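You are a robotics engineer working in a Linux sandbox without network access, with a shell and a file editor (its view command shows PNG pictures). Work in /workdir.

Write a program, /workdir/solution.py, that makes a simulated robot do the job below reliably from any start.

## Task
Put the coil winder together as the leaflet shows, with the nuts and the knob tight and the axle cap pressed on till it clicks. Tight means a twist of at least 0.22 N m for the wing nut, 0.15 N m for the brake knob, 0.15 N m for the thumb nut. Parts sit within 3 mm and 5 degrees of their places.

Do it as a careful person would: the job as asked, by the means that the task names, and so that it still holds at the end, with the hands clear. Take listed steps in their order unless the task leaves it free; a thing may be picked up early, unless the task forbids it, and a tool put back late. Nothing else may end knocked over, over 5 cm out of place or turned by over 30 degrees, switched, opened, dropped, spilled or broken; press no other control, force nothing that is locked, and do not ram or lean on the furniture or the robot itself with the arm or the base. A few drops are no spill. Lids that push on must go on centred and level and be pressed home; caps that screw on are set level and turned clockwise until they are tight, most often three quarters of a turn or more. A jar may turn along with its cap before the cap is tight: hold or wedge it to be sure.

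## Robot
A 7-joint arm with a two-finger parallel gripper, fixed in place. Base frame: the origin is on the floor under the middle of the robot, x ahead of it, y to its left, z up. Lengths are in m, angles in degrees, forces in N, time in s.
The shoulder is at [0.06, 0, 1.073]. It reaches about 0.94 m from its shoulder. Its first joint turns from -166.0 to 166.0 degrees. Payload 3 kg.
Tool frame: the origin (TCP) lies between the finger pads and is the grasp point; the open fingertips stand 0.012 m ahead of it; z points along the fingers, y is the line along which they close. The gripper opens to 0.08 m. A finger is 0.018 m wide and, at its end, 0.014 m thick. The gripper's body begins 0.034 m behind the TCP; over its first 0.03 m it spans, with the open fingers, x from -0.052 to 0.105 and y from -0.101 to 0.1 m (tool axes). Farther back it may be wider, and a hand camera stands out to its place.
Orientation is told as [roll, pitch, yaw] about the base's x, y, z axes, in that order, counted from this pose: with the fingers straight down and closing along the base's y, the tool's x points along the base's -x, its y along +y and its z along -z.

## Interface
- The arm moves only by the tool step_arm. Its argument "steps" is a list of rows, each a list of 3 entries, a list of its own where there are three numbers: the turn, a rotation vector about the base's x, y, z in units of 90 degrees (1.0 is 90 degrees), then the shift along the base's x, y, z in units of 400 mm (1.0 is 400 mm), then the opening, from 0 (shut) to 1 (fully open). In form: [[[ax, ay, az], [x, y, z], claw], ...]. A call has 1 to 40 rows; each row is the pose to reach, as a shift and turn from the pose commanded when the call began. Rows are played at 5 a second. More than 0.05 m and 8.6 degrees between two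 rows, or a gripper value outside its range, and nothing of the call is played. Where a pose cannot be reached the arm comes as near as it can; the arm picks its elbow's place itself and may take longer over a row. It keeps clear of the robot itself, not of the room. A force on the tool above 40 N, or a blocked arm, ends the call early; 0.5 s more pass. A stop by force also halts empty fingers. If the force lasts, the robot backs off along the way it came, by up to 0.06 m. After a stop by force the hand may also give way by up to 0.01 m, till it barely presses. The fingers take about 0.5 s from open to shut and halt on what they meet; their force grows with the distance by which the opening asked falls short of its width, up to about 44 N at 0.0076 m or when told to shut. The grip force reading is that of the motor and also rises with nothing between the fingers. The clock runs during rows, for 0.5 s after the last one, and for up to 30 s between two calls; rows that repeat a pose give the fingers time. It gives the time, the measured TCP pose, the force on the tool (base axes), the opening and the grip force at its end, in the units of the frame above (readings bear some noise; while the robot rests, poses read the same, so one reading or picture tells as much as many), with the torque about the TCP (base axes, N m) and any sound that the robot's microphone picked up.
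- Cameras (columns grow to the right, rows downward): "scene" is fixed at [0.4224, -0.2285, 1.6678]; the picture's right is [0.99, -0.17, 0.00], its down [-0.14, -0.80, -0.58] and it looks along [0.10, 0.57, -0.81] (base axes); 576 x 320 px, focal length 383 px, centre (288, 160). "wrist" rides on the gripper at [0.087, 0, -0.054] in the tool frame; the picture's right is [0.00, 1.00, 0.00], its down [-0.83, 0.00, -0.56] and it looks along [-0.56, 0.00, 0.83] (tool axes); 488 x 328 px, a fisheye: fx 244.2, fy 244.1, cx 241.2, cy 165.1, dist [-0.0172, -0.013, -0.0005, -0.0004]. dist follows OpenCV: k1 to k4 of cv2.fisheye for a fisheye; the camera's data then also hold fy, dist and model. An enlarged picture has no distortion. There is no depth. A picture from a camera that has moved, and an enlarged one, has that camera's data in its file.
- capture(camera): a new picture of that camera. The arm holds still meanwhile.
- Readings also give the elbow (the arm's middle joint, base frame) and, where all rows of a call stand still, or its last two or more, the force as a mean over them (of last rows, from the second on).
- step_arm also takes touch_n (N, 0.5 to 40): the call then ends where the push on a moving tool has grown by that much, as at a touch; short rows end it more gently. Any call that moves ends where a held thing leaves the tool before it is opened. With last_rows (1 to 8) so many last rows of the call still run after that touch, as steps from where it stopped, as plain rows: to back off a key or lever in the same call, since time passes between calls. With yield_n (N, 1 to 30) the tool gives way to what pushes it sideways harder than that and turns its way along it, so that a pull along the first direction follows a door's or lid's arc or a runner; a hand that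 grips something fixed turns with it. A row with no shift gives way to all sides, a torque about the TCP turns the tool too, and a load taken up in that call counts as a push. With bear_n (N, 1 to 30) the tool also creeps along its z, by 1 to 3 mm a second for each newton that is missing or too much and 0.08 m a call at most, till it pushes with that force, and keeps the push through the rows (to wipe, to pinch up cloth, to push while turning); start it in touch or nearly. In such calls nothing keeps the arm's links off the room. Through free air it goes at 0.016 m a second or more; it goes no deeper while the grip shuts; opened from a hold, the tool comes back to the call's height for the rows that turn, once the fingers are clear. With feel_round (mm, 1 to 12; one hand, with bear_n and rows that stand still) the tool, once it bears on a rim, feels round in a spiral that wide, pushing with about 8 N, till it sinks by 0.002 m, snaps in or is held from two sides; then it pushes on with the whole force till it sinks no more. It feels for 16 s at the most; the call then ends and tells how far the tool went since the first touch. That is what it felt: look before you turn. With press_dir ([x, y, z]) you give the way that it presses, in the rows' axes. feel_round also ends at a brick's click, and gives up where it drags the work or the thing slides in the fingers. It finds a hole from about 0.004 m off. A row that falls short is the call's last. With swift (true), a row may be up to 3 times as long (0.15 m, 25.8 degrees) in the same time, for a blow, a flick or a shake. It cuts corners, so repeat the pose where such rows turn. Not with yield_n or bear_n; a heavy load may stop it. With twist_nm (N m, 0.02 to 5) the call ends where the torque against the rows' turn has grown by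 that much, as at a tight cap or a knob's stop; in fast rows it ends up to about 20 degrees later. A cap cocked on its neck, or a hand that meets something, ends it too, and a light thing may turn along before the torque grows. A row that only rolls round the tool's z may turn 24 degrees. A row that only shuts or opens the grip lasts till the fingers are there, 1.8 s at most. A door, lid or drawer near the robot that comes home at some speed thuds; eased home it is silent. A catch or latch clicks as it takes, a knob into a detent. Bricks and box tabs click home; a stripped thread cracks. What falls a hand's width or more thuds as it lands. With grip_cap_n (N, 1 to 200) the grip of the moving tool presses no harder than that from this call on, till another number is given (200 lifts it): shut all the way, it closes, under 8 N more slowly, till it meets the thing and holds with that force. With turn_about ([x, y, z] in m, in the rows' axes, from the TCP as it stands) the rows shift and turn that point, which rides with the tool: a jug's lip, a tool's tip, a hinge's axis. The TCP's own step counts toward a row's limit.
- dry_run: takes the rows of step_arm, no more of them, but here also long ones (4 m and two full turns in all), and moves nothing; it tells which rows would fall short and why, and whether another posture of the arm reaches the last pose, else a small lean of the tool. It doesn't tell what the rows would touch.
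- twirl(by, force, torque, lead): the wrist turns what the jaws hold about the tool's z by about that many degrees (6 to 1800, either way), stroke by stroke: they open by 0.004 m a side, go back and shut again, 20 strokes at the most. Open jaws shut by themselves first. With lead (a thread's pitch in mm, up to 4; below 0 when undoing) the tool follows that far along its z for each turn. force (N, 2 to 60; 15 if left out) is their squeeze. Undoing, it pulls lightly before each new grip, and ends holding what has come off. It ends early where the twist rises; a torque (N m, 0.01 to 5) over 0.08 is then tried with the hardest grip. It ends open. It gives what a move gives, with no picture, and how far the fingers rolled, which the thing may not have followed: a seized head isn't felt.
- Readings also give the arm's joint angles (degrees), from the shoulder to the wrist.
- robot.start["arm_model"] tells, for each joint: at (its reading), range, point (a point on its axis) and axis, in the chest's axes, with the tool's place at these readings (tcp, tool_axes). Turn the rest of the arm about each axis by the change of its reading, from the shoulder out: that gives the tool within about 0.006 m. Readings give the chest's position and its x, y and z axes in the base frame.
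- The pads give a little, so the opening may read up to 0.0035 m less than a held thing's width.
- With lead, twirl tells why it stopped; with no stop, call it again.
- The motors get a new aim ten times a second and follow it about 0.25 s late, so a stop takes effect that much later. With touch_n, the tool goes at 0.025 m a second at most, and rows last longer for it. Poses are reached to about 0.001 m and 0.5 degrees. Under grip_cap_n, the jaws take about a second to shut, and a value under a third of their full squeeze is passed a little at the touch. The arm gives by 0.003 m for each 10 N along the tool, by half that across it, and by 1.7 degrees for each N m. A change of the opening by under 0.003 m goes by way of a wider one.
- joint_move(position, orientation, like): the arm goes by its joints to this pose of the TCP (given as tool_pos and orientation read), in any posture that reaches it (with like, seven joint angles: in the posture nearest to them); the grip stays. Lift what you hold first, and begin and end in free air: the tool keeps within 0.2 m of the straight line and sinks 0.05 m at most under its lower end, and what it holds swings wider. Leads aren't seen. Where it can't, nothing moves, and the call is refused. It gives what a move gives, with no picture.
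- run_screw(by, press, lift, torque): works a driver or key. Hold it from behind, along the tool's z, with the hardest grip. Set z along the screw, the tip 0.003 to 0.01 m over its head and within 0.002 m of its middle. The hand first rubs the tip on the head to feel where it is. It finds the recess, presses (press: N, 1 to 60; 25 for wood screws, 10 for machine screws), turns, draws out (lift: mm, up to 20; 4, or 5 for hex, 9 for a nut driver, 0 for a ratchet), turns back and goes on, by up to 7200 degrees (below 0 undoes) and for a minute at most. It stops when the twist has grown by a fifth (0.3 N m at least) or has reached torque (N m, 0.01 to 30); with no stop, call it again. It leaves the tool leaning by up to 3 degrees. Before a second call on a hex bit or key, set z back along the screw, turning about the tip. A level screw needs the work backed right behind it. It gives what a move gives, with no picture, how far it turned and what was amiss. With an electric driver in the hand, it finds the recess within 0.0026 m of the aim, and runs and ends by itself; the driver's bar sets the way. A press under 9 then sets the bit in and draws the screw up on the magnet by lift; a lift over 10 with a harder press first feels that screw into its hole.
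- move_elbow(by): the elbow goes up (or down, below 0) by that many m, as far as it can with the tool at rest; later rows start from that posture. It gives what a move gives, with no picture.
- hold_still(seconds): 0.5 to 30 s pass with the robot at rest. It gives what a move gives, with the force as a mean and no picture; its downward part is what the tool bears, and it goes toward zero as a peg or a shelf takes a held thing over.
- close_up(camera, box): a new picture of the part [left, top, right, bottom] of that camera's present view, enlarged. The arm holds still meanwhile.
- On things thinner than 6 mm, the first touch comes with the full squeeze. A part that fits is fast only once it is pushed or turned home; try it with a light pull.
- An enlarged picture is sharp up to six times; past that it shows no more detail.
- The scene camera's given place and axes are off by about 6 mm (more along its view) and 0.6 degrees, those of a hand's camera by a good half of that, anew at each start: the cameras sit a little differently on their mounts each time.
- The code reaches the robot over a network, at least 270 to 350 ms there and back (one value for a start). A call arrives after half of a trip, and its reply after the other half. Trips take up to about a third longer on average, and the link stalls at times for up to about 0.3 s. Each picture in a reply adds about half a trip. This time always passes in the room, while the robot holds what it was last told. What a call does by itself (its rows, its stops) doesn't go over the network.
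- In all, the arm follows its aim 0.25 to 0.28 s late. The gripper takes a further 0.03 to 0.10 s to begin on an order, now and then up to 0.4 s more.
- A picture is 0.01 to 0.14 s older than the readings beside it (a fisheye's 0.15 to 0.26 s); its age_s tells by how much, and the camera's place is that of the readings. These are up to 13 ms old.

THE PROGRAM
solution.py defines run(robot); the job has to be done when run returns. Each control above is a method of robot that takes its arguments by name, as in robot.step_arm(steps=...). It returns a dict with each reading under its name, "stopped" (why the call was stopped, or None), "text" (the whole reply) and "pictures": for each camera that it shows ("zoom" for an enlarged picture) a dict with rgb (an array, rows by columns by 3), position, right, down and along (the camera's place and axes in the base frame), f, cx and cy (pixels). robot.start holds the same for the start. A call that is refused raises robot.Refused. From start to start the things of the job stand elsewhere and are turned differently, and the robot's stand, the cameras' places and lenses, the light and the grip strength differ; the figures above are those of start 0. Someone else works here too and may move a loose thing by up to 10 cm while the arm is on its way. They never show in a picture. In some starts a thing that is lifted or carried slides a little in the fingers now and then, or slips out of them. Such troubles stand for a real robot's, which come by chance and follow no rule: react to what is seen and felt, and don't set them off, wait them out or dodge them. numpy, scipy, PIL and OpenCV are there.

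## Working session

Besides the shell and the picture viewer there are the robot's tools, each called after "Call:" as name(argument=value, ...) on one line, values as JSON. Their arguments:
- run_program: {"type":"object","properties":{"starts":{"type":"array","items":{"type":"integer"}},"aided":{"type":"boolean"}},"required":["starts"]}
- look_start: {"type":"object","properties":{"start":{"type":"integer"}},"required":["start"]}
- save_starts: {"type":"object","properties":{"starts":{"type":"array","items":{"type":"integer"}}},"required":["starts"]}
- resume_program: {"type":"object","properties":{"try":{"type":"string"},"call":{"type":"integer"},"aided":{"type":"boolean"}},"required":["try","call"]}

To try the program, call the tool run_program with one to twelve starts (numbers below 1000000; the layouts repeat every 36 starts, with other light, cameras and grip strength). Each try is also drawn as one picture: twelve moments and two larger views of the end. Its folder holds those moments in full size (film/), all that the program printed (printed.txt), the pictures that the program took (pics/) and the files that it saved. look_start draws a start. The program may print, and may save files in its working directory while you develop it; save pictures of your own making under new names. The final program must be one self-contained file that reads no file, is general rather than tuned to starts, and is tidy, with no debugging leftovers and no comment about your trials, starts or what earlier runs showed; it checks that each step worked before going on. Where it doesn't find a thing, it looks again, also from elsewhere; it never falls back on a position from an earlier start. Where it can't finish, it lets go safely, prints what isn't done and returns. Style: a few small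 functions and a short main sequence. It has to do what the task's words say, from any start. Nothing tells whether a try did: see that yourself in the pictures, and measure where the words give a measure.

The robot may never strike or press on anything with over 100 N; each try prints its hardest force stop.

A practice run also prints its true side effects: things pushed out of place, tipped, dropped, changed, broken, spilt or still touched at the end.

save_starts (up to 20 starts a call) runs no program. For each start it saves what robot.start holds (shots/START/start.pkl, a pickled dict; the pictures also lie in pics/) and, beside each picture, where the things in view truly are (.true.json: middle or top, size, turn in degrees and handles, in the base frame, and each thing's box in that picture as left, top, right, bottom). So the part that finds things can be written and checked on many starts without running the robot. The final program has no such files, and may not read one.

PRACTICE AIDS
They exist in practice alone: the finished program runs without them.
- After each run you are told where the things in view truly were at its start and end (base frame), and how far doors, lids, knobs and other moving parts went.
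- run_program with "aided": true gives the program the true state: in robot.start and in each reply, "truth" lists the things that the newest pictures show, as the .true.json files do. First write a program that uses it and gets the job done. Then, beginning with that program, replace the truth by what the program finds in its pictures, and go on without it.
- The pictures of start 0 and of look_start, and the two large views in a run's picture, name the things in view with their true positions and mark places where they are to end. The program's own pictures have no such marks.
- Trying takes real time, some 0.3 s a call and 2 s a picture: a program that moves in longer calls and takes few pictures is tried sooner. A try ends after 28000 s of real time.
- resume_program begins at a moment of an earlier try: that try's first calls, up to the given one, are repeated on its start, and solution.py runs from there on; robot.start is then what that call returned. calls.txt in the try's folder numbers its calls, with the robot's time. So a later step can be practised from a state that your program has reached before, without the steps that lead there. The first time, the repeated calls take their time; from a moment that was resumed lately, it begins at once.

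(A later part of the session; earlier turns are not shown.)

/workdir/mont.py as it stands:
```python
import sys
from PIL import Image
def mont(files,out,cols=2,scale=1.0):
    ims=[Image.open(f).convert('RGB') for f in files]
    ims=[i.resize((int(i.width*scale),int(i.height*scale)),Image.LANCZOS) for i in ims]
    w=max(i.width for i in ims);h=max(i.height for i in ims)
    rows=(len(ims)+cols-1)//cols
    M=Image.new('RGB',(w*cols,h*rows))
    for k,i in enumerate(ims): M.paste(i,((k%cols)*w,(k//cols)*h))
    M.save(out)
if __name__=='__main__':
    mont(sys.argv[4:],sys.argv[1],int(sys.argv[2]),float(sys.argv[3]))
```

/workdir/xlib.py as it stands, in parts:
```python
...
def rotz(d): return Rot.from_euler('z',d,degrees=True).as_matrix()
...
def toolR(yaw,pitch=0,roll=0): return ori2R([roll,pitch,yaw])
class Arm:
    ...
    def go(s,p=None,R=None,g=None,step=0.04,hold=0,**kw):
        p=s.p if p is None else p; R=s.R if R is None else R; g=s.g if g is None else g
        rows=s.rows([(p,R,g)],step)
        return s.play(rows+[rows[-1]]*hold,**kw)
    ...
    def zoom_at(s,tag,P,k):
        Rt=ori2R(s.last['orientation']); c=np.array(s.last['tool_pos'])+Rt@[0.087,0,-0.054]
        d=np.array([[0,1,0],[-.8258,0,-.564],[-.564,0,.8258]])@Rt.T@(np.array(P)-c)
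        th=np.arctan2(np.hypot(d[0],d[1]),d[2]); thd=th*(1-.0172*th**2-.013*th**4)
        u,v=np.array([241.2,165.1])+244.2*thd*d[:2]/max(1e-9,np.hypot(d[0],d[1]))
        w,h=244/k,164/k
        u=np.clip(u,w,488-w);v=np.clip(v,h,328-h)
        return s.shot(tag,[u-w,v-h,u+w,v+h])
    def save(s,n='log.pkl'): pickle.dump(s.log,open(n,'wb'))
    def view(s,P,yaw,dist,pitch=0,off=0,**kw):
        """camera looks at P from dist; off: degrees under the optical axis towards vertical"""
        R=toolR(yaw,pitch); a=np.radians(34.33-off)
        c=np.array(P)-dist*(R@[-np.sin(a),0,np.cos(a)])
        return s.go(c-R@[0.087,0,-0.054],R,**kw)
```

```bash
cd /workdir; cp runs/004_start0/log.pkl data/e2.pkl; head -46 runs/004_start0/printed.txt | sed 's/ pos .*//' | cut -c1-260; cat > dump.py <<'E'
import pickle,sys,numpy as np,glob,os
from PIL import Image
for f in glob.glob('v/t[0-9]*.png'): os.remove(f)
L=pickle.load(open(sys.argv[1],'rb'))
for i,l in enumerate(L):
    p=l['pic']; print(i,l['tag'],p['f'],end=' | ')
    Image.fromarray(p['rgb']).save(f'v/t{i:02d}.png')
E
python3 dump.py data/e2.pkl; python3 mont.py v/a.png 4 0.9 v/t*.png
```

```text
  t=2.5 (1.2s) n=9 {} err [-1.5 -1.5  1.5] [ 0.14 -0.01  0.2 ]
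<class 'dict'> [0.4485, 0.2985, 0.9015] [0.1, -0.1, 40.2]
dict_keys(['stopped', 'text', 'taken', 'truth', 'pictures']) taken
4.3 [0.4483, 0.2986, 0.9003] [-0.1, -0.2, 40.1] [58.7, 6.8, -20.8, 139.4, 4.2, 34.1, -5.5] [0.3816 0.242  0.9542] [ 0.0873 -0.0004 -0.0542] [-5.641e-01 -6.000e-04  8.257e-01] [-3.e-04  1.e+00  5.e-04] [-0.0, -0.0003, 1.0729]
6.0 [0.4483, 0.2986, 0.9003] [-0.1, -0.2, 40.1] [58.7, 6.8, -20.8, 139.4, 4.2, 34.1, -5.5] [0.3815 0.2418 0.9531] [ 0.0875 -0.0005 -0.0531] [-5.643e-01 -4.000e-04  8.256e-01] [-4.e-04  1.e+00  2.e-04] [-0.0, -0.0003, 1.0729]
7.8 [0.4483, 0.2986, 0.9003] [-0.1, -0.2, 40.1] [58.7, 6.8, -20.8, 139.4, 4.2, 34.1, -5.5] [0.3815 0.2418 0.9531] [ 0.0875 -0.0005 -0.0531] [-5.643e-01 -4.000e-04  8.256e-01] [-4.e-04  1.e+00  2.e-04] [-0.0, -0.0003, 1.0729]
  t=9.9 (0.9s) n=5 {} err [-0.2 -0.7  0.2] [-0.2 -0.1 -0.1]
<class 'dict'> [0.4998, 0.3493, 0.8802] [-0.2, -0.1, -0.1]
11.6 [0.4996, 0.3494, 0.8803] [-0.2, -0.1, 0.0] [64.1, 20.6, -25.5, 124.6, 14.0, 37.6, 28.9] [0.4128 0.3488 0.9334] [ 0.0867 -0.0008 -0.0532] [-5.636e-01  6.000e-04  8.260e-01] [-5.e-04  1.e+00 -9.e-04] [-0.0, -0.0003, 1.0729]
13.3 [0.4996, 0.3494, 0.8803] [-0.2, -0.1, 0.0] [64.1, 20.6, -25.5, 124.6, 14.0, 37.6, 28.9] [0.4128 0.3487 0.9334] [ 0.0867 -0.0009 -0.0532] [-0.5637  0.001   0.826 ] [ 1.e-04  1.e+00 -1.e-03] [-0.0, -0.0003, 1.0729]
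15.1 [0.4996, 0.3494, 0.8803] [-0.2, -0.1, 0.0] [64.1, 20.6, -25.5, 124.6, 14.0, 37.6, 28.9] [0.4128 0.3487 0.9334] [ 0.0867 -0.0009 -0.0532] [-0.5637  0.001   0.826 ] [ 1.e-04  1.e+00 -1.e-03] [-0.0, -0.0003, 1.0729]
  t=18.4 (1.5s) n=12 {} err [ 0.4 -0.1  0.3] [ 0.  -0.1  0.3]
<class 'dict'> [0.4004, 0.3499, 0.8803] [-0.1, 0.0, 90.3]
20.1 [0.4003, 0.3495, 0.8802] [0.0, 0.0, 90.0] [56.2, 9.0, -10.1, 139.9, 3.0, 31.3, -46.4] [0.4003 0.2621 0.9332] [ 0.0874 -0.     -0.053 ] [-0.5626 -0.0012  0.8267] [0.0014 1.     0.0025] [-0.0, -0.0003, 1.0729]
21.9 [0.4003, 0.3495, 0.8802] [0.0, 0.0, 90.0] [56.2, 9.0, -10.1, 139.9, 3.0, 31.3, -46.4] [0.4003 0.2622 0.9333] [ 0.0873 -0.     -0.0531] [-0.5627 -0.0017  0.8267] [4.0e-04 1.0e+00 2.4e-03] [-0.0, -0.0003, 1.0729]
23.7 [0.4003, 0.3495, 0.8802] [0.0, 0.0, 90.0] [56.2, 9.0, -10.1, 139.9, 3.0, 31.3, -46.4] [0.4003 0.2622 0.9333] [ 0.0873 -0.     -0.0531] [-0.5627 -0.0017  0.8266] [5.0e-04 1.0e+00 2.5e-03] [-0.0, -0.0003, 1.0729]
  t=24.7 (0.7s) n=1 {} err [-0.  -0.5  0.2] [ 0.  0. -0.]
[0.3, 0, 0] [-0.  -0.5  0.2] [0.0, 0.0, 90.0]
  t=27.1 (0.5s) n=1 {} err [-0.3 -0.5  0.2] [ 0.  0. -0.]
[0.3, 0, 0] [-0.3 -0.5  0.2] [0.0, 0.0, 90.0]
  t=29.5 (0.5s) n=1 {} err [-0.6 -0.5  0.2] [ 0.  0. -0.]
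[0.3, 0, 0] [-0.6 -0.5  0.2] [0.0, 0.0, 90.0]
  t=31.8 (0.4s) n=1 {} err [-0.3 -0.5  0.2] [ 0.  0. -0.]
[-0.3, 0, 0] [-0.3 -0.5  0.2] [0.0, 0.0, 90.0]
  t=34.1 (0.4s) n=1 {} err [-0.  -0.5  0.2] [ 0.  0. -0.]
[-0.3, 0, 0] [-0.  -0.5  0.2] [0.0, 0.0, 90.0]
  t=36.4 (0.9s) n=1 {} err [0.3 0.2 0.2] [ 0.  0. -0.]
[0, 0.5, 0] [0.3 0.1 0.2] [0.0, 0.0, 90.0]
  t=38.8 (0.5s) n=1 {} err [ 0.3 -0.4  0.2] [ 0.  0. -0.]
[0, 0.5, 0] [ 0.3 -0.4  0.2] [0.0, 0.0, 90.0]
  t=41.1 (0.6s) n=1 {} err [0.3 0.1 0.2] [ 0.  0. -0.]
[0, -0.5, 0] [0.3 0.1 0.2] [0.0, 0.0, 90.0]
  t=43.5 (0.5s) n=1 {} err [ 0.4  0.2 -0.2] [0.  0.  0.1]
[0, 0, -5] [ 0.3  0.  -0.3] [0.0, 0.0, 90.0]
  t=45.8 (0.5s) n=1 {} err [ 0.6  1.4 -0.6] [ 0.  0. -0.]
[0, 0, -5] [ 0.6  1.3 -0.4] [0.0, 0.0, 90.0]
  t=48.2 (1.0s) n=1 {} err [ 1.2 -0.3  0.2] [0.  0.  0.1]
[0, 0, -5] [ 1.2 -0.3  0.3] [0.0, 0.0, 90.0]
  t=50.6 (0.4s) n=1 {} err [ 0.5 -0.4  0.3] [ 0.  0. -0.]
[0, 0, 5] [ 0.6 -0.4  0.3] [0.0, 0.0, 90.0]
  t=53.0 (0.5s) n=1 {} err [ 0.1 -0.1 -0.6] [0.  0.  0.1]
[0, 0, 5] [ 0.3 -0.2 -0.7] [0.0, 0.0, 90.0]
  t=55.4 (0.5s) n=1 {} err [ 0.5 -0.1 -0.8] [0.  0.  0.1]
[0, 0, -5] [ 0.6 -0.1 -0.6] [0.0, 0.0, 90.0]
  t=58.1 (0.5s) n=1 {} err [ 0.6 -0.1 -0.6] [ 0.  0. -0.]
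  t=59.8 (0.5s) n=1 {} err [ 0.5 -0.1 -0.6] [ 0.  0. -0.]
0 fing 829.0 | 1 fing 829.0 | 2 cork disc 945.3 | 3 wire spool 945.3 | 4 felt pad 1820.4 | 5 steel spring 1820.4 | 6 grooved roller 1820.4 | 7 roller cover 559.2 | 8 hand wheel 946.3 | 9 winding mandrel 559.9 | 10 wing nut 1820.4 | 11 brake knob 1820.4 | 12 thumb nut 1820.4 | 13 cap 1820.4 | 
```

View /workdir/v/a.png

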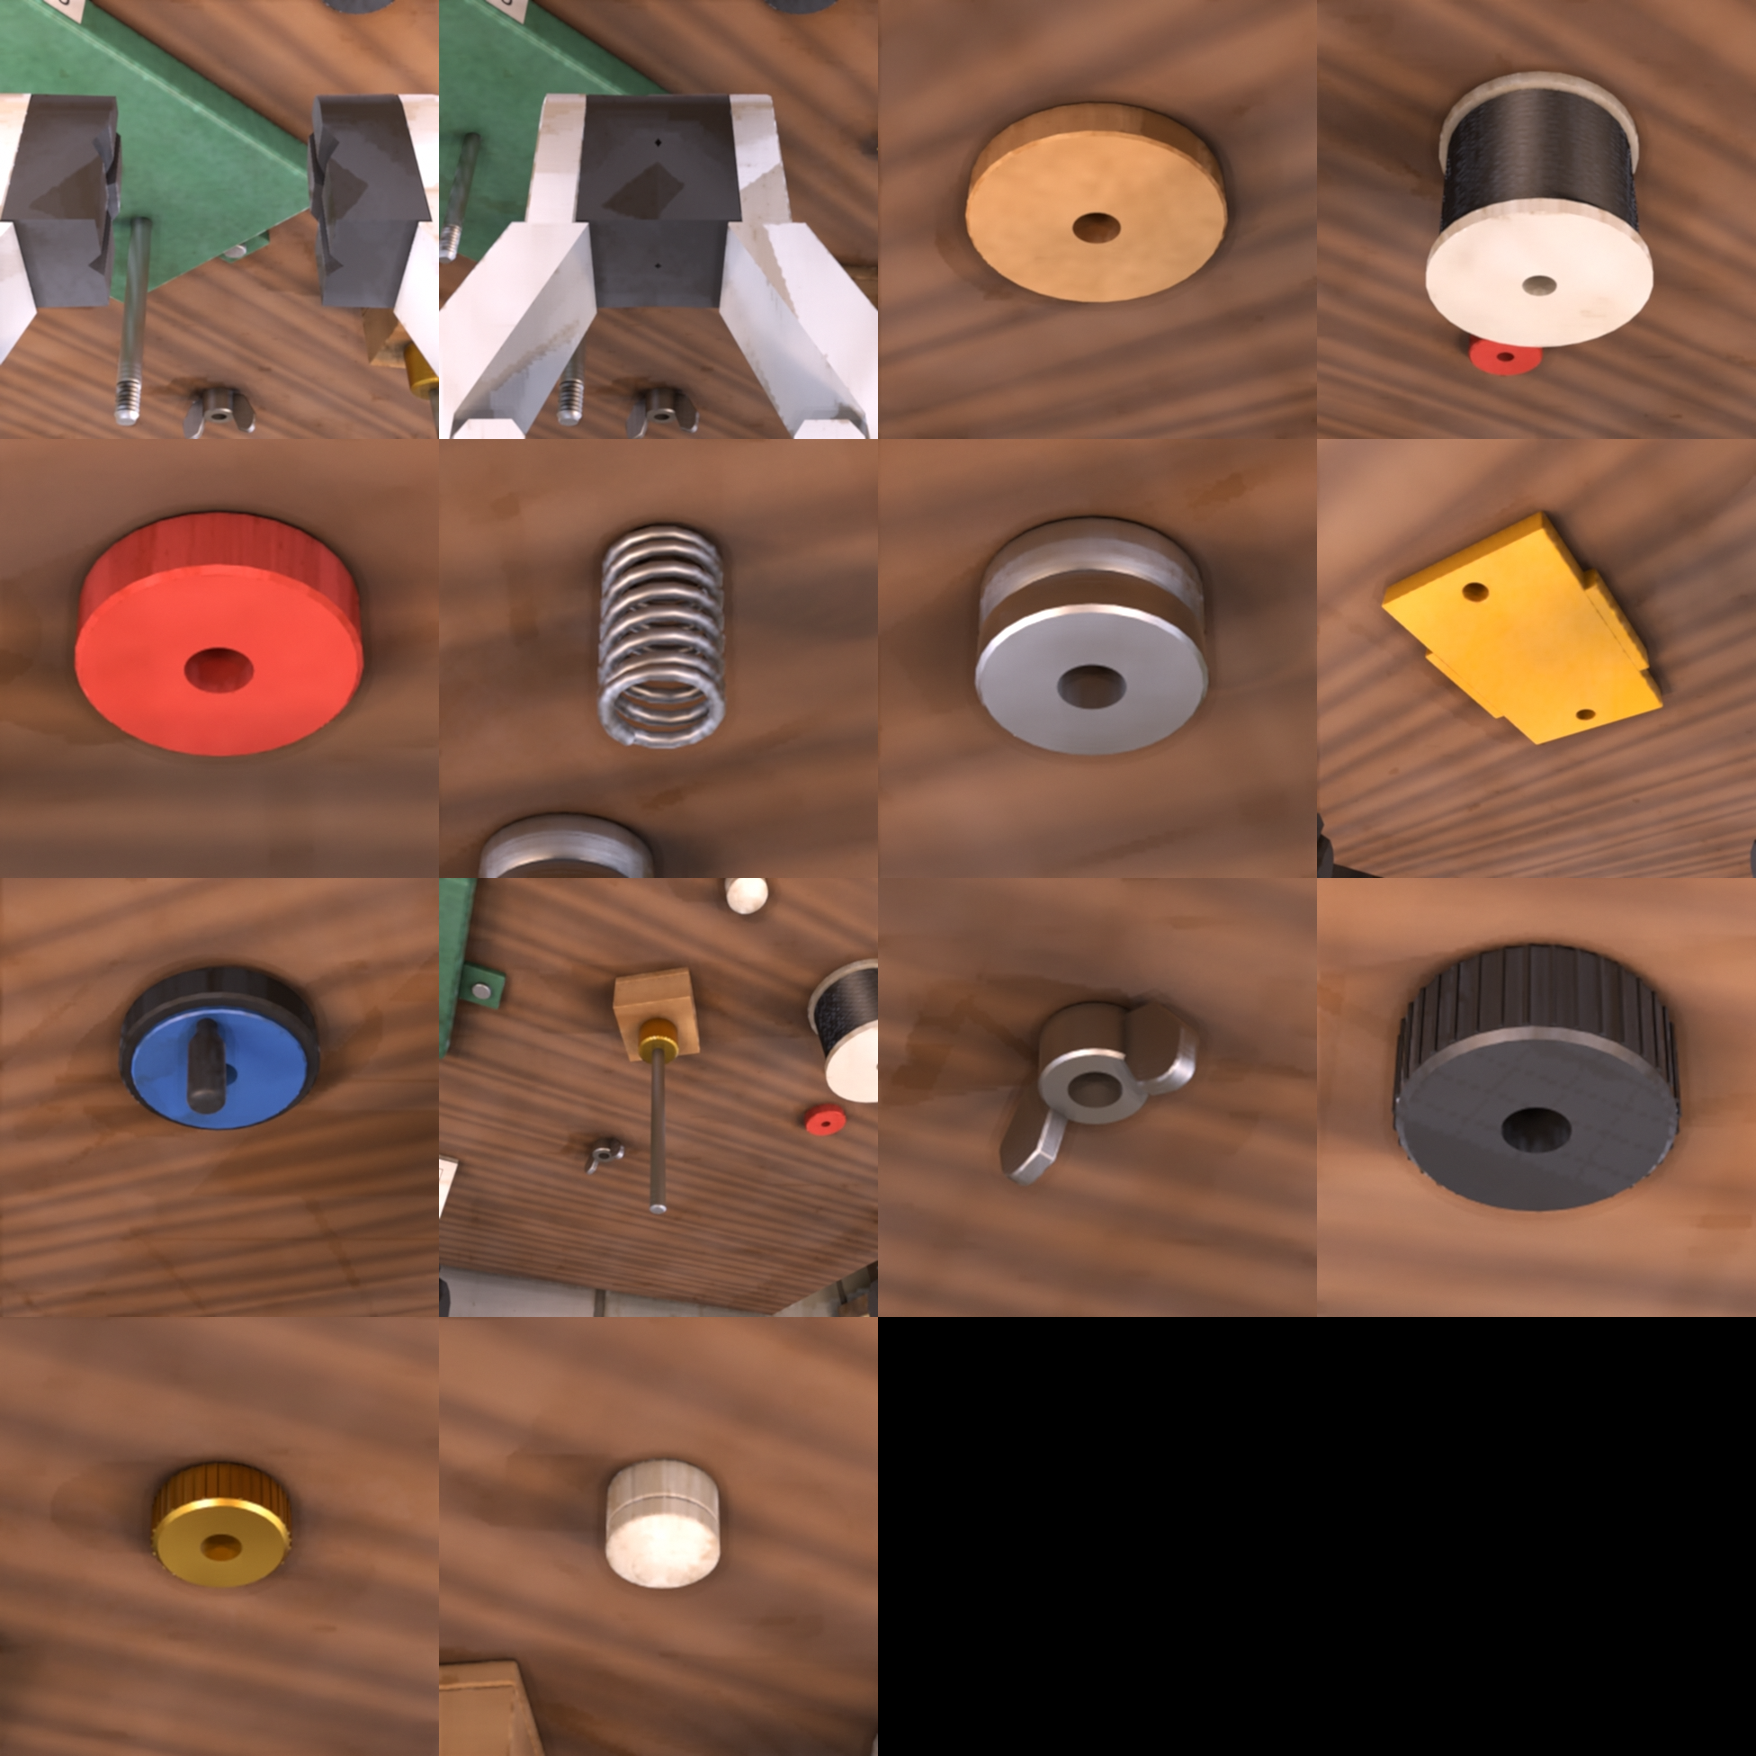

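```bash
cd /workdir; cat > geo.py <<'E'
import numpy as np, cv2
from scipy.spatial.transform import Rotation as Rot
def axes(p): return np.array([p['right'],p['down'],p['along']])
def project(p,P):
    d=(np.asarray(P)-p['position'])@axes(p).T
    if p.get('model')=='fisheye':
        r=np.hypot(d[...,0],d[...,1])+1e-12; th=np.arctan2(r,d[...,2]); th=np.minimum(th,1.5)
        k=p['dist']; s=th*(1+k[0]*th**2+k[1]*th**4+k[2]*th**6+k[3]*th**8)/r
    else: s=1/np.maximum(d[...,2],1e-6)
    return d[...,:2]*s[...,None]*p['f']+[p['cx'],p['cy']]
def back(p,u,v,z):
    d=np.array([(u-p['cx'])/p['f'],(v-p['cy'])/p['f'],1])@axes(p); return p['position']+d*(z-p['position'][2])/d[2]
def rect(p,c,yaw,xr,yr,z,res):
    X,Y=np.meshgrid(np.arange(xr[0],xr[1],res),np.arange(yr[1],yr[0],-res))
    a=np.radians(yaw); P=np.dstack([c[0]+X*np.cos(a)-Y*np.sin(a),c[1]+X*np.sin(a)+Y*np.cos(a),X*0+z])
    uv=project(p,P).astype(np.float32)-.5
    return cv2.remap(p['rgb'],uv[...,0],uv[...,1],cv2.INTER_CUBIC),P
E
python3 - <<'E'
import pickle,json
from geo import *
from PIL import Image
B={}
for s in range(20):
    d=pickle.load(open(f'shots/{s}/start.pkl','rb')); p=d['pictures']['scene']
    im,P=rect(p,(0,0),0,(-.2,1),(-1,1),.754,.003); f=im.astype(float)+5
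    m=((f[...,1]>1.25*f[...,0])&(f[...,1]>f[...,2])).astype(np.uint8)
    m=cv2.morphologyEx(m,cv2.MORPH_OPEN,np.ones((5,5)))
    best=None
    for c in cv2.findContours(m,cv2.RETR_EXTERNAL,cv2.CHAIN_APPROX_NONE)[0]:
        (x,y),(w,h),a=cv2.minAreaRect((P[c[:,0,1],c[:,0,0],:2]*1000).astype(np.float32))
        if w<h: w,h,a=h,w,a+90
        e=abs(w-350)+abs(h-115)
        if best is None or e<best[0]: best=(e,x/1000,y/1000,w,h,a)
    e,x,y,w,h,a=best
    if -np.sin(np.radians(a))*x+np.cos(np.radians(a))*y<0: a-=180
    B[s]=(x,y,a)
    Rm=Rot.from_euler('z',a,degrees=True).as_matrix()[:2,:2]
    t=json.load(open(f'shots/{s}/pics/000_scene.true.json'))['things']
    Q=(np.array([k['centre'][:2] for k in t])-[x,y])@Rm
    print(s,np.round(best[1:],3),'r',np.hypot(x-.06,y).round(2),'robot',((np.array([.06,0])-[x,y])@Rm).round(2),Q.min(0).round(2),Q.max(0).round(2))
    im,_=rect(p,(x,y),a,(-.8,.8),(-.45,.5),.74,.004); Image.fromarray(im).save(f'v/r{s:02d}.png')
pickle.dump(B,open('data/bases.pkl','wb'))
E
python3 mont.py v/a.png 4 1 v/r[01]*.png
```

```text
0 [  0.513   0.459 360.719 118.897 135.481] r 0.65 robot [-0.   -0.65] [-0.42 -0.23] [0.42 0.17]
1 [  0.424   0.376 360.704 122.01  134.605] r 0.52 robot [ 0.01 -0.52] [-0.35 -0.21] [0.48 0.22]
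2 [3.49000e-01 4.88000e-01 3.62751e+02 1.19218e+02 1.35444e+02] r 0.57 robot [ 0.14 -0.55] [-0.38 -0.21] [0.41 0.1 ]
3 [  0.46    0.384 366.988 120.915 135.   ] r 0.55 robot [-0.01 -0.55] [-0.49 -0.23] [0.35 0.14]
4 [5.92e-01 6.70e-02 3.48e+02 1.14e+02 9.00e+01] r 0.54 robot [ 0.07 -0.53] [-0.35 -0.25] [0.42 0.18]
5 [4.70000e-01 3.58000e-01 3.58642e+02 1.19769e+02 1.36123e+02] r 0.54 robot [-0.05 -0.54] [-0.43 -0.14] [0.46 0.21]
6 [  0.537   0.374 366.963 120.236 134.576] r 0.61 robot [-0.07 -0.6 ] [-0.42 -0.25] [0.3  0.09]
7 [  0.452   0.431 360.761 119.803 135.507] r 0.58 robot [ 0.02 -0.58] [-0.34 -0.19] [0.34 0.18]
8 [  0.438   0.455 350.339 113.04  134.526] r 0.59 robot [ 0.06 -0.59] [-0.46 -0.24] [0.45 0.06]
9 [  0.473   0.494 364.867 125.158 135.   ] r 0.64 robot [ 0.06 -0.64] [-0.39 -0.23] [0.44 0.08]
10 [ 4.02000e-01 -3.38000e-01  3.58503e+02  1.20915e+02  4.50000e+01] r 0.48 robot [ 0.   -0.48] [-0.45 -0.19] [0.33 0.1 ]
11 [5.90e-01 3.80e-02 2.01e+02 1.17e+02 9.00e+01] r 0.53 robot [ 0.04 -0.53] [-0.29 -0.24] [0.51 0.09]
12 [  0.393   0.404 362.746 118.794 135.   ] r 0.52 robot [ 0.05 -0.52] [-0.4  -0.21] [0.36 0.1 ]
13 [7.34e-01 1.04e-01 1.83e+02 1.11e+02 9.00e+01] r 0.68 robot [ 0.1  -0.67] [-0.18 -0.18] [0.54 0.17]
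14 [  0.468   0.343 188.798 116.673 135.   ] r 0.53 robot [-0.05 -0.53] [-0.55 -0.2 ] [0.3  0.16]
15 [  0.407   0.485 360.624 116.673 135.   ] r 0.6 robot [ 0.1  -0.59] [-0.45 -0.22] [0.4  0.13]
16 [  0.501   0.406 358.469 119.723 134.474] r 0.6 robot [-0.02 -0.6 ] [-0.47 -0.19] [0.39 0.1 ]
17 [  0.406   0.421 373.338 125.909 134.502] r 0.54 robot [ 0.06 -0.54] [-0.48 -0.18] [0.41 0.17]
18 [  0.508   0.379 364.867 118.794 135.   ] r 0.59 robot [-0.05 -0.58] [-0.42 -0.25] [0.47 0.2 ]
19 [  0.549   0.431 190.345 119.897 133.603] r 0.65 robot [-0.02 -0.65] [-0.51 -0.23] [0.36 0.16]
```

View /workdir/v/a.png

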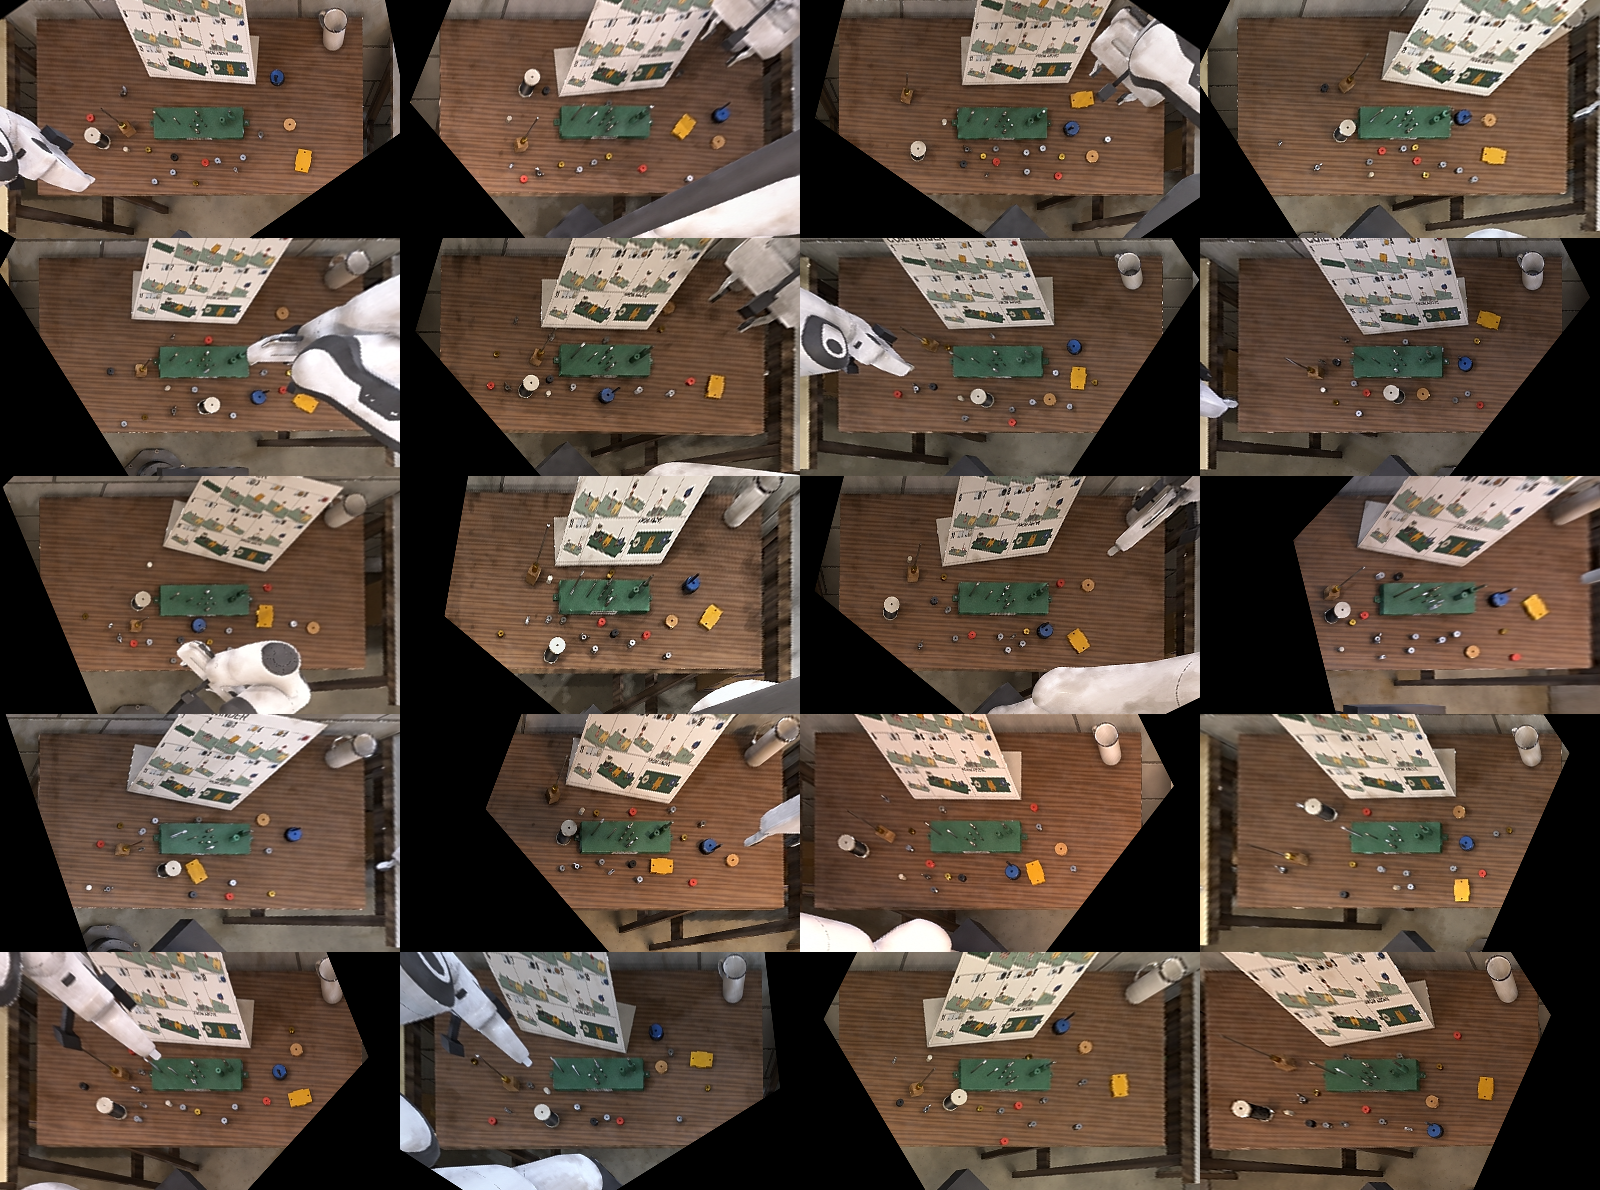

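```bash
cd /workdir; python3 - <<'E'
import pickle
from geo import *
L=pickle.load(open('data/e1.pkl','rb'))
O={'spool':{8:(304,314),11:(287,280),14:(291,347),15:(473,473)},'brake':{8:(118,240),9:(412,228),11:(135,317),12:(329,129),14:(178,161),15:(391,332)},
'sn':{9:(190,125),12:(101,203),15:(326,126)},'sf':{9:(208,271),12:(243,286),15:(187,239)},
'p1':{9:(120,162),12:(114,256),15:(213,87)},'p2':{9:(200,160),12:(156,209),15:(277,148)},'p3':{9:(280,158),12:(205,159),15:(333,200)},'p4':{9:(168,205),12:(175,257),15:(206,154)},'p5':{9:(243,203),12:(221,211),15:(267,206)},
'hole':{10:(276,197),12:(56,365),13:(229,193),16:(302,225)},'axle':{10:(180,284),12:(45,460),13:(211,317),16:(178,236)},'scl':{8:(417,176),11:(355,55),14:(377,285)},'scr':{10:(71,177),13:(119,282),16:(117,38)},
'c1':{8:(408,42),14:(482,200)},'c2':{8:(380,277),11:(426,167),15:(405,423)},'c3':{10:(59,42),13:(12,205)},'c4':{10:(122,280),12:(91,438),16:(56,162)},'foot':{8:(294,194),11:(262,164),14:(298,230)}}
X={}
for n,o in O.items():
    A=0;b=0
    for i,(u,v) in o.items():
        p=L[i]['pic']; d=np.array([(u-p['cx'])/p['f'],(v-p['cy'])/p['f'],1])@axes(p); d/=np.linalg.norm(d); M=np.eye(3)-np.outer(d,d); A=A+M;b=b+M@p['position']
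    X[n]=np.linalg.solve(A,b)
c=(X['scl']+X['scr'])/2; c[2]=.74; e=X['scr']-X['scl']; a=np.arctan2(e[1],e[0]); print(c,np.degrees(a))
for n in X: print(n,((X[n]-c)@Rot.from_euler('z',a).as_matrix()*1000).round(1))
E
cat > e3.py <<'E'
def run(robot):
    a=Arm(robot); t0=time.time()
    C=np.array([0.514,0.461,0.76]); ex=rotz(-44.5)[:,0]; ey=rotz(-44.5)[:,1]
    a.go([0.4,0.4,1.0])
    for k,yaw in enumerate((-45,45,135,225)):
        for x,z in ((-0.125,0.05),(-0.065,0.03),(0.0,0.0),(0.12,0.02))[::(-1)**k]:
            P=C+ex*x+[0,0,z]
            a.view(P,yaw,0.17,off=(15 if k%2 else 0),hold=3)
            a.last=robot.hold_still(seconds=0.5)
            a.zoom_at(f'b{yaw}_{x}',P,4 if x>=0 else 5)
    for yaw,pitch in ((225,-20),(135,0),(45,20),(45,-15),(-45,0)):
        a.go([0.5,0.45,0.92],toolR(yaw))
        a.view(C,yaw,0.25,pitch=pitch,off=15,hold=3); a.last=robot.hold_still(seconds=0.5)
        a.zoom_at(f'all{yaw}',C,1.4)
    a.go([0.5,0.45,0.95],toolR(45))
    for x in (-0.07,0.12):
        P=C+ex*x+ey*0.205+[0,0,0.03]
        a.view(P,45,0.24,pitch=-20,hold=3); a.zoom_at('leaf',P,2.8)
    a.save(); print(time.time()-t0)
E
cat xlib.py e3.py > solution.py
```

```text
[0.52452518 0.45218182 0.74      ] -45.17752846389073
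spool [-136.4   -2.    81.4]
brake [-72.7 -14.4  57.2]
sn [  3.  -48.2  39. ]
sf [ 3.  23.6 38.2]
p1 [ 35.1 -23.3  23.3]
p2 [  3.1 -23.3  22.9]
p3 [-28.7 -23.1  22.7]
p4 [19.  -1.2 23.1]
p5 [-13.   -1.4  23. ]
hole [99.6 -9.8 35.3]
axle [136.3  11.1  59.8]
scl [-191.7    0.     1.4]
scr [191.7  -0.    3.3]
c1 [-177.4  -67.8   10.3]
c2 [-178.3   53.2   13. ]
c3 [178.2 -66.5   8.3]
c4 [177.2  54.4  14.2]
foot [-136.1    1.    10.9]
```

Call:
run_program(starts=[0])

```text
start 0: the program ran to its end; ended at 109 s after 74 calls; force stops 0; side effects: none; picture: runs/005_start0/film.png
truly, at the start (base frame, m): cork disc middle [0.769, 0.192, 0.744], turned -3.0 degrees; wire spool middle [0.2, 0.674, 0.765], turned -158.0 degrees; felt pad middle [0.233, 0.772, 0.744], turned 19.0 degrees; felt pad middle [0.427, 0.325, 0.744], turned -138.0 degrees; steel spring middle [0.492, 0.216, 0.75], turned -8.0 degrees; grooved roller middle [0.31, 0.385, 0.746], turned -55.0 degrees; grooved roller middle [0.467, 0.293, 0.746], turned 13.0 degrees; grooved roller middle [0.233, 0.411, 0.746], turned -159.0 degrees; grooved roller middle [0.661, 0.245, 0.746], turned -80.0 degrees; grooved roller middle [0.546, 0.23, 0.746], turned -166.0 degrees; roller cover middle [0.705, 0.053, 0.744], turned 125.0 degrees; hand wheel middle [0.865, 0.356, 0.762], turned -147.0 degrees; winding mandrel middle [0.306, 0.631, 0.81], turned -11.0 degrees; wing nut middle [0.396, 0.747, 0.75], turned 21.0 degrees; brake knob middle [0.356, 0.426, 0.746], turned -101.0 degrees; thumb nut middle [0.304, 0.521, 0.744], turned -91.0 degrees
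truly, at the end (base frame, m): cork disc middle [0.769, 0.192, 0.744], turned -3.0 degrees; felt pad middle [0.427, 0.325, 0.744], turned -138.0 degrees; steel spring middle [0.492, 0.216, 0.75], turned -8.0 degrees; grooved roller middle [0.31, 0.385, 0.746], turned -55.0 degrees; grooved roller middle [0.467, 0.293, 0.746], turned 13.0 degrees; grooved roller middle [0.661, 0.245, 0.746], turned -80.0 degrees; grooved roller middle [0.546, 0.23, 0.746], turned -166.0 degrees; roller cover middle [0.705, 0.053, 0.744], turned 125.0 degrees; hand wheel middle [0.865, 0.356, 0.762], turned -147.0 degrees; wing nut middle [0.396, 0.747, 0.75], turned 21.0 degrees; brake knob middle [0.356, 0.426, 0.746], turned -101.0 degrees; thumb nut middle [0.343, 0.295, 0.744], turned -11.0 degrees; coil winder leaflet middle [0.725, 0.624, 0.873], turned -50.0 degrees
0.0 q [28.6, 57.1, 32.6, 54.4, -24.4, 94.6, -169.7] None {'mean force': [0.03, -0.53, 0.24]}
  t=77.5 (1.4s) n=12 {} err [0.7 1.1 0.4] [ 0.07 -0.07 -0.3 ] pos [0.5007, 0.4511, 0.9204] F [-0.5, 0.7, -0.8] T [-0.01, 0.0, 0.02] op 0.0802 0.1 q [24.3, 26.0, 23.1, 108.4, -13.4, 48.0, -80.4] None {}
  t=79.1 (0.7s) n=4 {} err [ 0.  -0.8 -1. ] [ 0.  0. -0.] pos [0.511, 0.4632, 0.9409] F [-0.7, -0.9, 0.0] T [-0.03, 0.01, -0.05] op 0.0802 0.2 q [24.7, 26.9, 23.4, 103.7, -13.2, 52.1, -80.9] None {'mean force': [0.0, -0.07, 0.28]}
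  t=84.2 (1.3s) n=12 {} err [ 0.7 -0.5 -0.2] [-0.14  0.   -0.1 ] pos [0.5007, 0.4495, 0.9198] F [-0.7, 0.0, 0.5] T [-0.04, 0.05, 0.0] op 0.0802 0.1 q [36.8, 24.4, 9.5, 108.7, -5.4, 47.4, 4.2] None {}
  t=86.3 (1.2s) n=6 {} err [-0.4 -0.2  0. ] [-0.    0.14 -0.03] pos [0.5604, 0.5076, 0.9295] F [-0.1, 0.2, 0.2] T [-0.03, -0.01, 0.0] op 0.0802 0.0 q [41.3, 56.9, 8.2, 48.9, -6.1, 94.7, 2.7] None {'mean force': [-0.51, -0.14, 0.45]}
  t=89.8 (0.8s) n=3 {} err [ 0.8 -0.5  0.6] [-0.   -0.14 -0.  ] pos [0.5008, 0.4495, 0.9206] F [-0.7, 0.8, 0.5] T [-0.01, 0.0, -0.01] op 0.0802 0.0 q [38.3, 24.2, 7.9, 108.9, -4.6, 47.2, 3.5] None {}
  t=91.6 (1.2s) n=5 {} err [ 0.7 -0.6  0.2] [-0.14 -0.14  0.05] pos [0.4843, 0.43, 0.937] F [0.4, 0.8, 1.0] T [0.0, 0.01, 0.03] op 0.0802 0.1 q [37.3, 14.5, 7.9, 126.3, -5.0, 24.4, 4.0] None {'mean force': [-0.23, -0.19, 0.34]}
  t=96.6 (1.4s) n=12 {} err [1.  1.  0.8] [ 0.    0.14 -0.1 ] pos [0.501, 0.451, 0.9208] F [0.8, 0.0, -0.1] T [0.02, 0.05, 0.0] op 0.0802 0.1 q [50.3, 24.2, -5.0, 108.5, 2.9, 47.5, 88.9] None {}
  t=98.2 (1.2s) n=4 {} err [ 0.2 -0.6  1.6] [0.07 0.07 0.1 ] pos [0.5172, 0.4574, 0.9435] F [-0.3, -1.2, -0.4] T [0.01, -0.03, 0.0] op 0.0802 0.0 q [49.6, 24.8, -5.1, 103.8, 2.9, 51.5, 88.1] None {'mean force': [0.25, 0.35, 0.39]}
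  t=103.2 (1.4s) n=12 {} err [-0.9 -0.1  0.9] [ 0.   -0.14  0.4 ] pos [0.4991, 0.4499, 0.9509] F [0.6, -0.1, -0.1] T [-0.02, 0.0, 0.02] op 0.0802 0.0 q [37.3, 21.5, 9.1, 108.1, -4.4, 50.7, 3.2] None {}
  t=105.5 (1.3s) n=7 {} err [ 1.8 -0.5 -0.9] [-0.    0.14  0.03] pos [0.5426, 0.5888, 0.9081] F [-0.1, 0.4, 0.5] T [-0.01, 0.0, 0.0] op 0.0802 0.0 q [46.6, 39.7, 4.8, 91.4, -9.4, 29.4, 12.2] None {'mean force': [0.21, 0.77, -0.03]}
  t=108.3 (1.2s) n=8 {} err [-1.6  1.  -1.5] [-0.    0.14  0.03] pos [0.6747, 0.4571, 0.9075] F [-0.6, 0.0, 0.1] T [0.01, -0.02, -0.01] op 0.0802 0.1 q [28.7, 40.9, 9.0, 89.9, -4.5, 30.0, -7.0] None {'mean force': [0.29, -0.28, 0.17]}
73.26984000205994
```

```bash
cd /workdir; cp runs/005_start0/log.pkl data/e3.pkl; python3 dump.py data/e3.pkl; python3 mont.py v/a.png 4 0.9 v/t0[4-7].png v/t1[2-5].png; python3 - <<'E'
from PIL import Image
M=Image.new('RGB',(1464,732))
for i in (0,1): M.paste(Image.open(f'v/t{21+i}.png').rotate(180).resize((732,732),Image.LANCZOS),(732*i,0))
M.save('v/b.png')
E
```

```text
0 b-45_-0.125 1189.9 | 1 b-45_-0.065 1189.9 | 2 b-45_0.0 944.3 | 3 b-45_0.12 944.3 | 4 b45_0.12 889.2 | 5 b45_0.0 889.2 | 6 b45_-0.065 1130.5 | 7 b45_-0.125 1130.5 | 8 b135_-0.125 1191.5 | 9 b135_-0.065 1202.9 | 10 b135_0.0 944.3 | 11 b135_0.12 945.3 | 12 b225_0.12 889.2 | 13 b225_0.0 889.2 | 14 b225_-0.065 1145.2 | 15 b225_-0.125 1145.2 | 16 all225 208.7 | 17 all135 207.7 | 18 all45 208.8 | 19 all45 207.7 | 20 all-45 207.7 | 21 leaf 635.7 | 22 leaf 638.9 | 
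```

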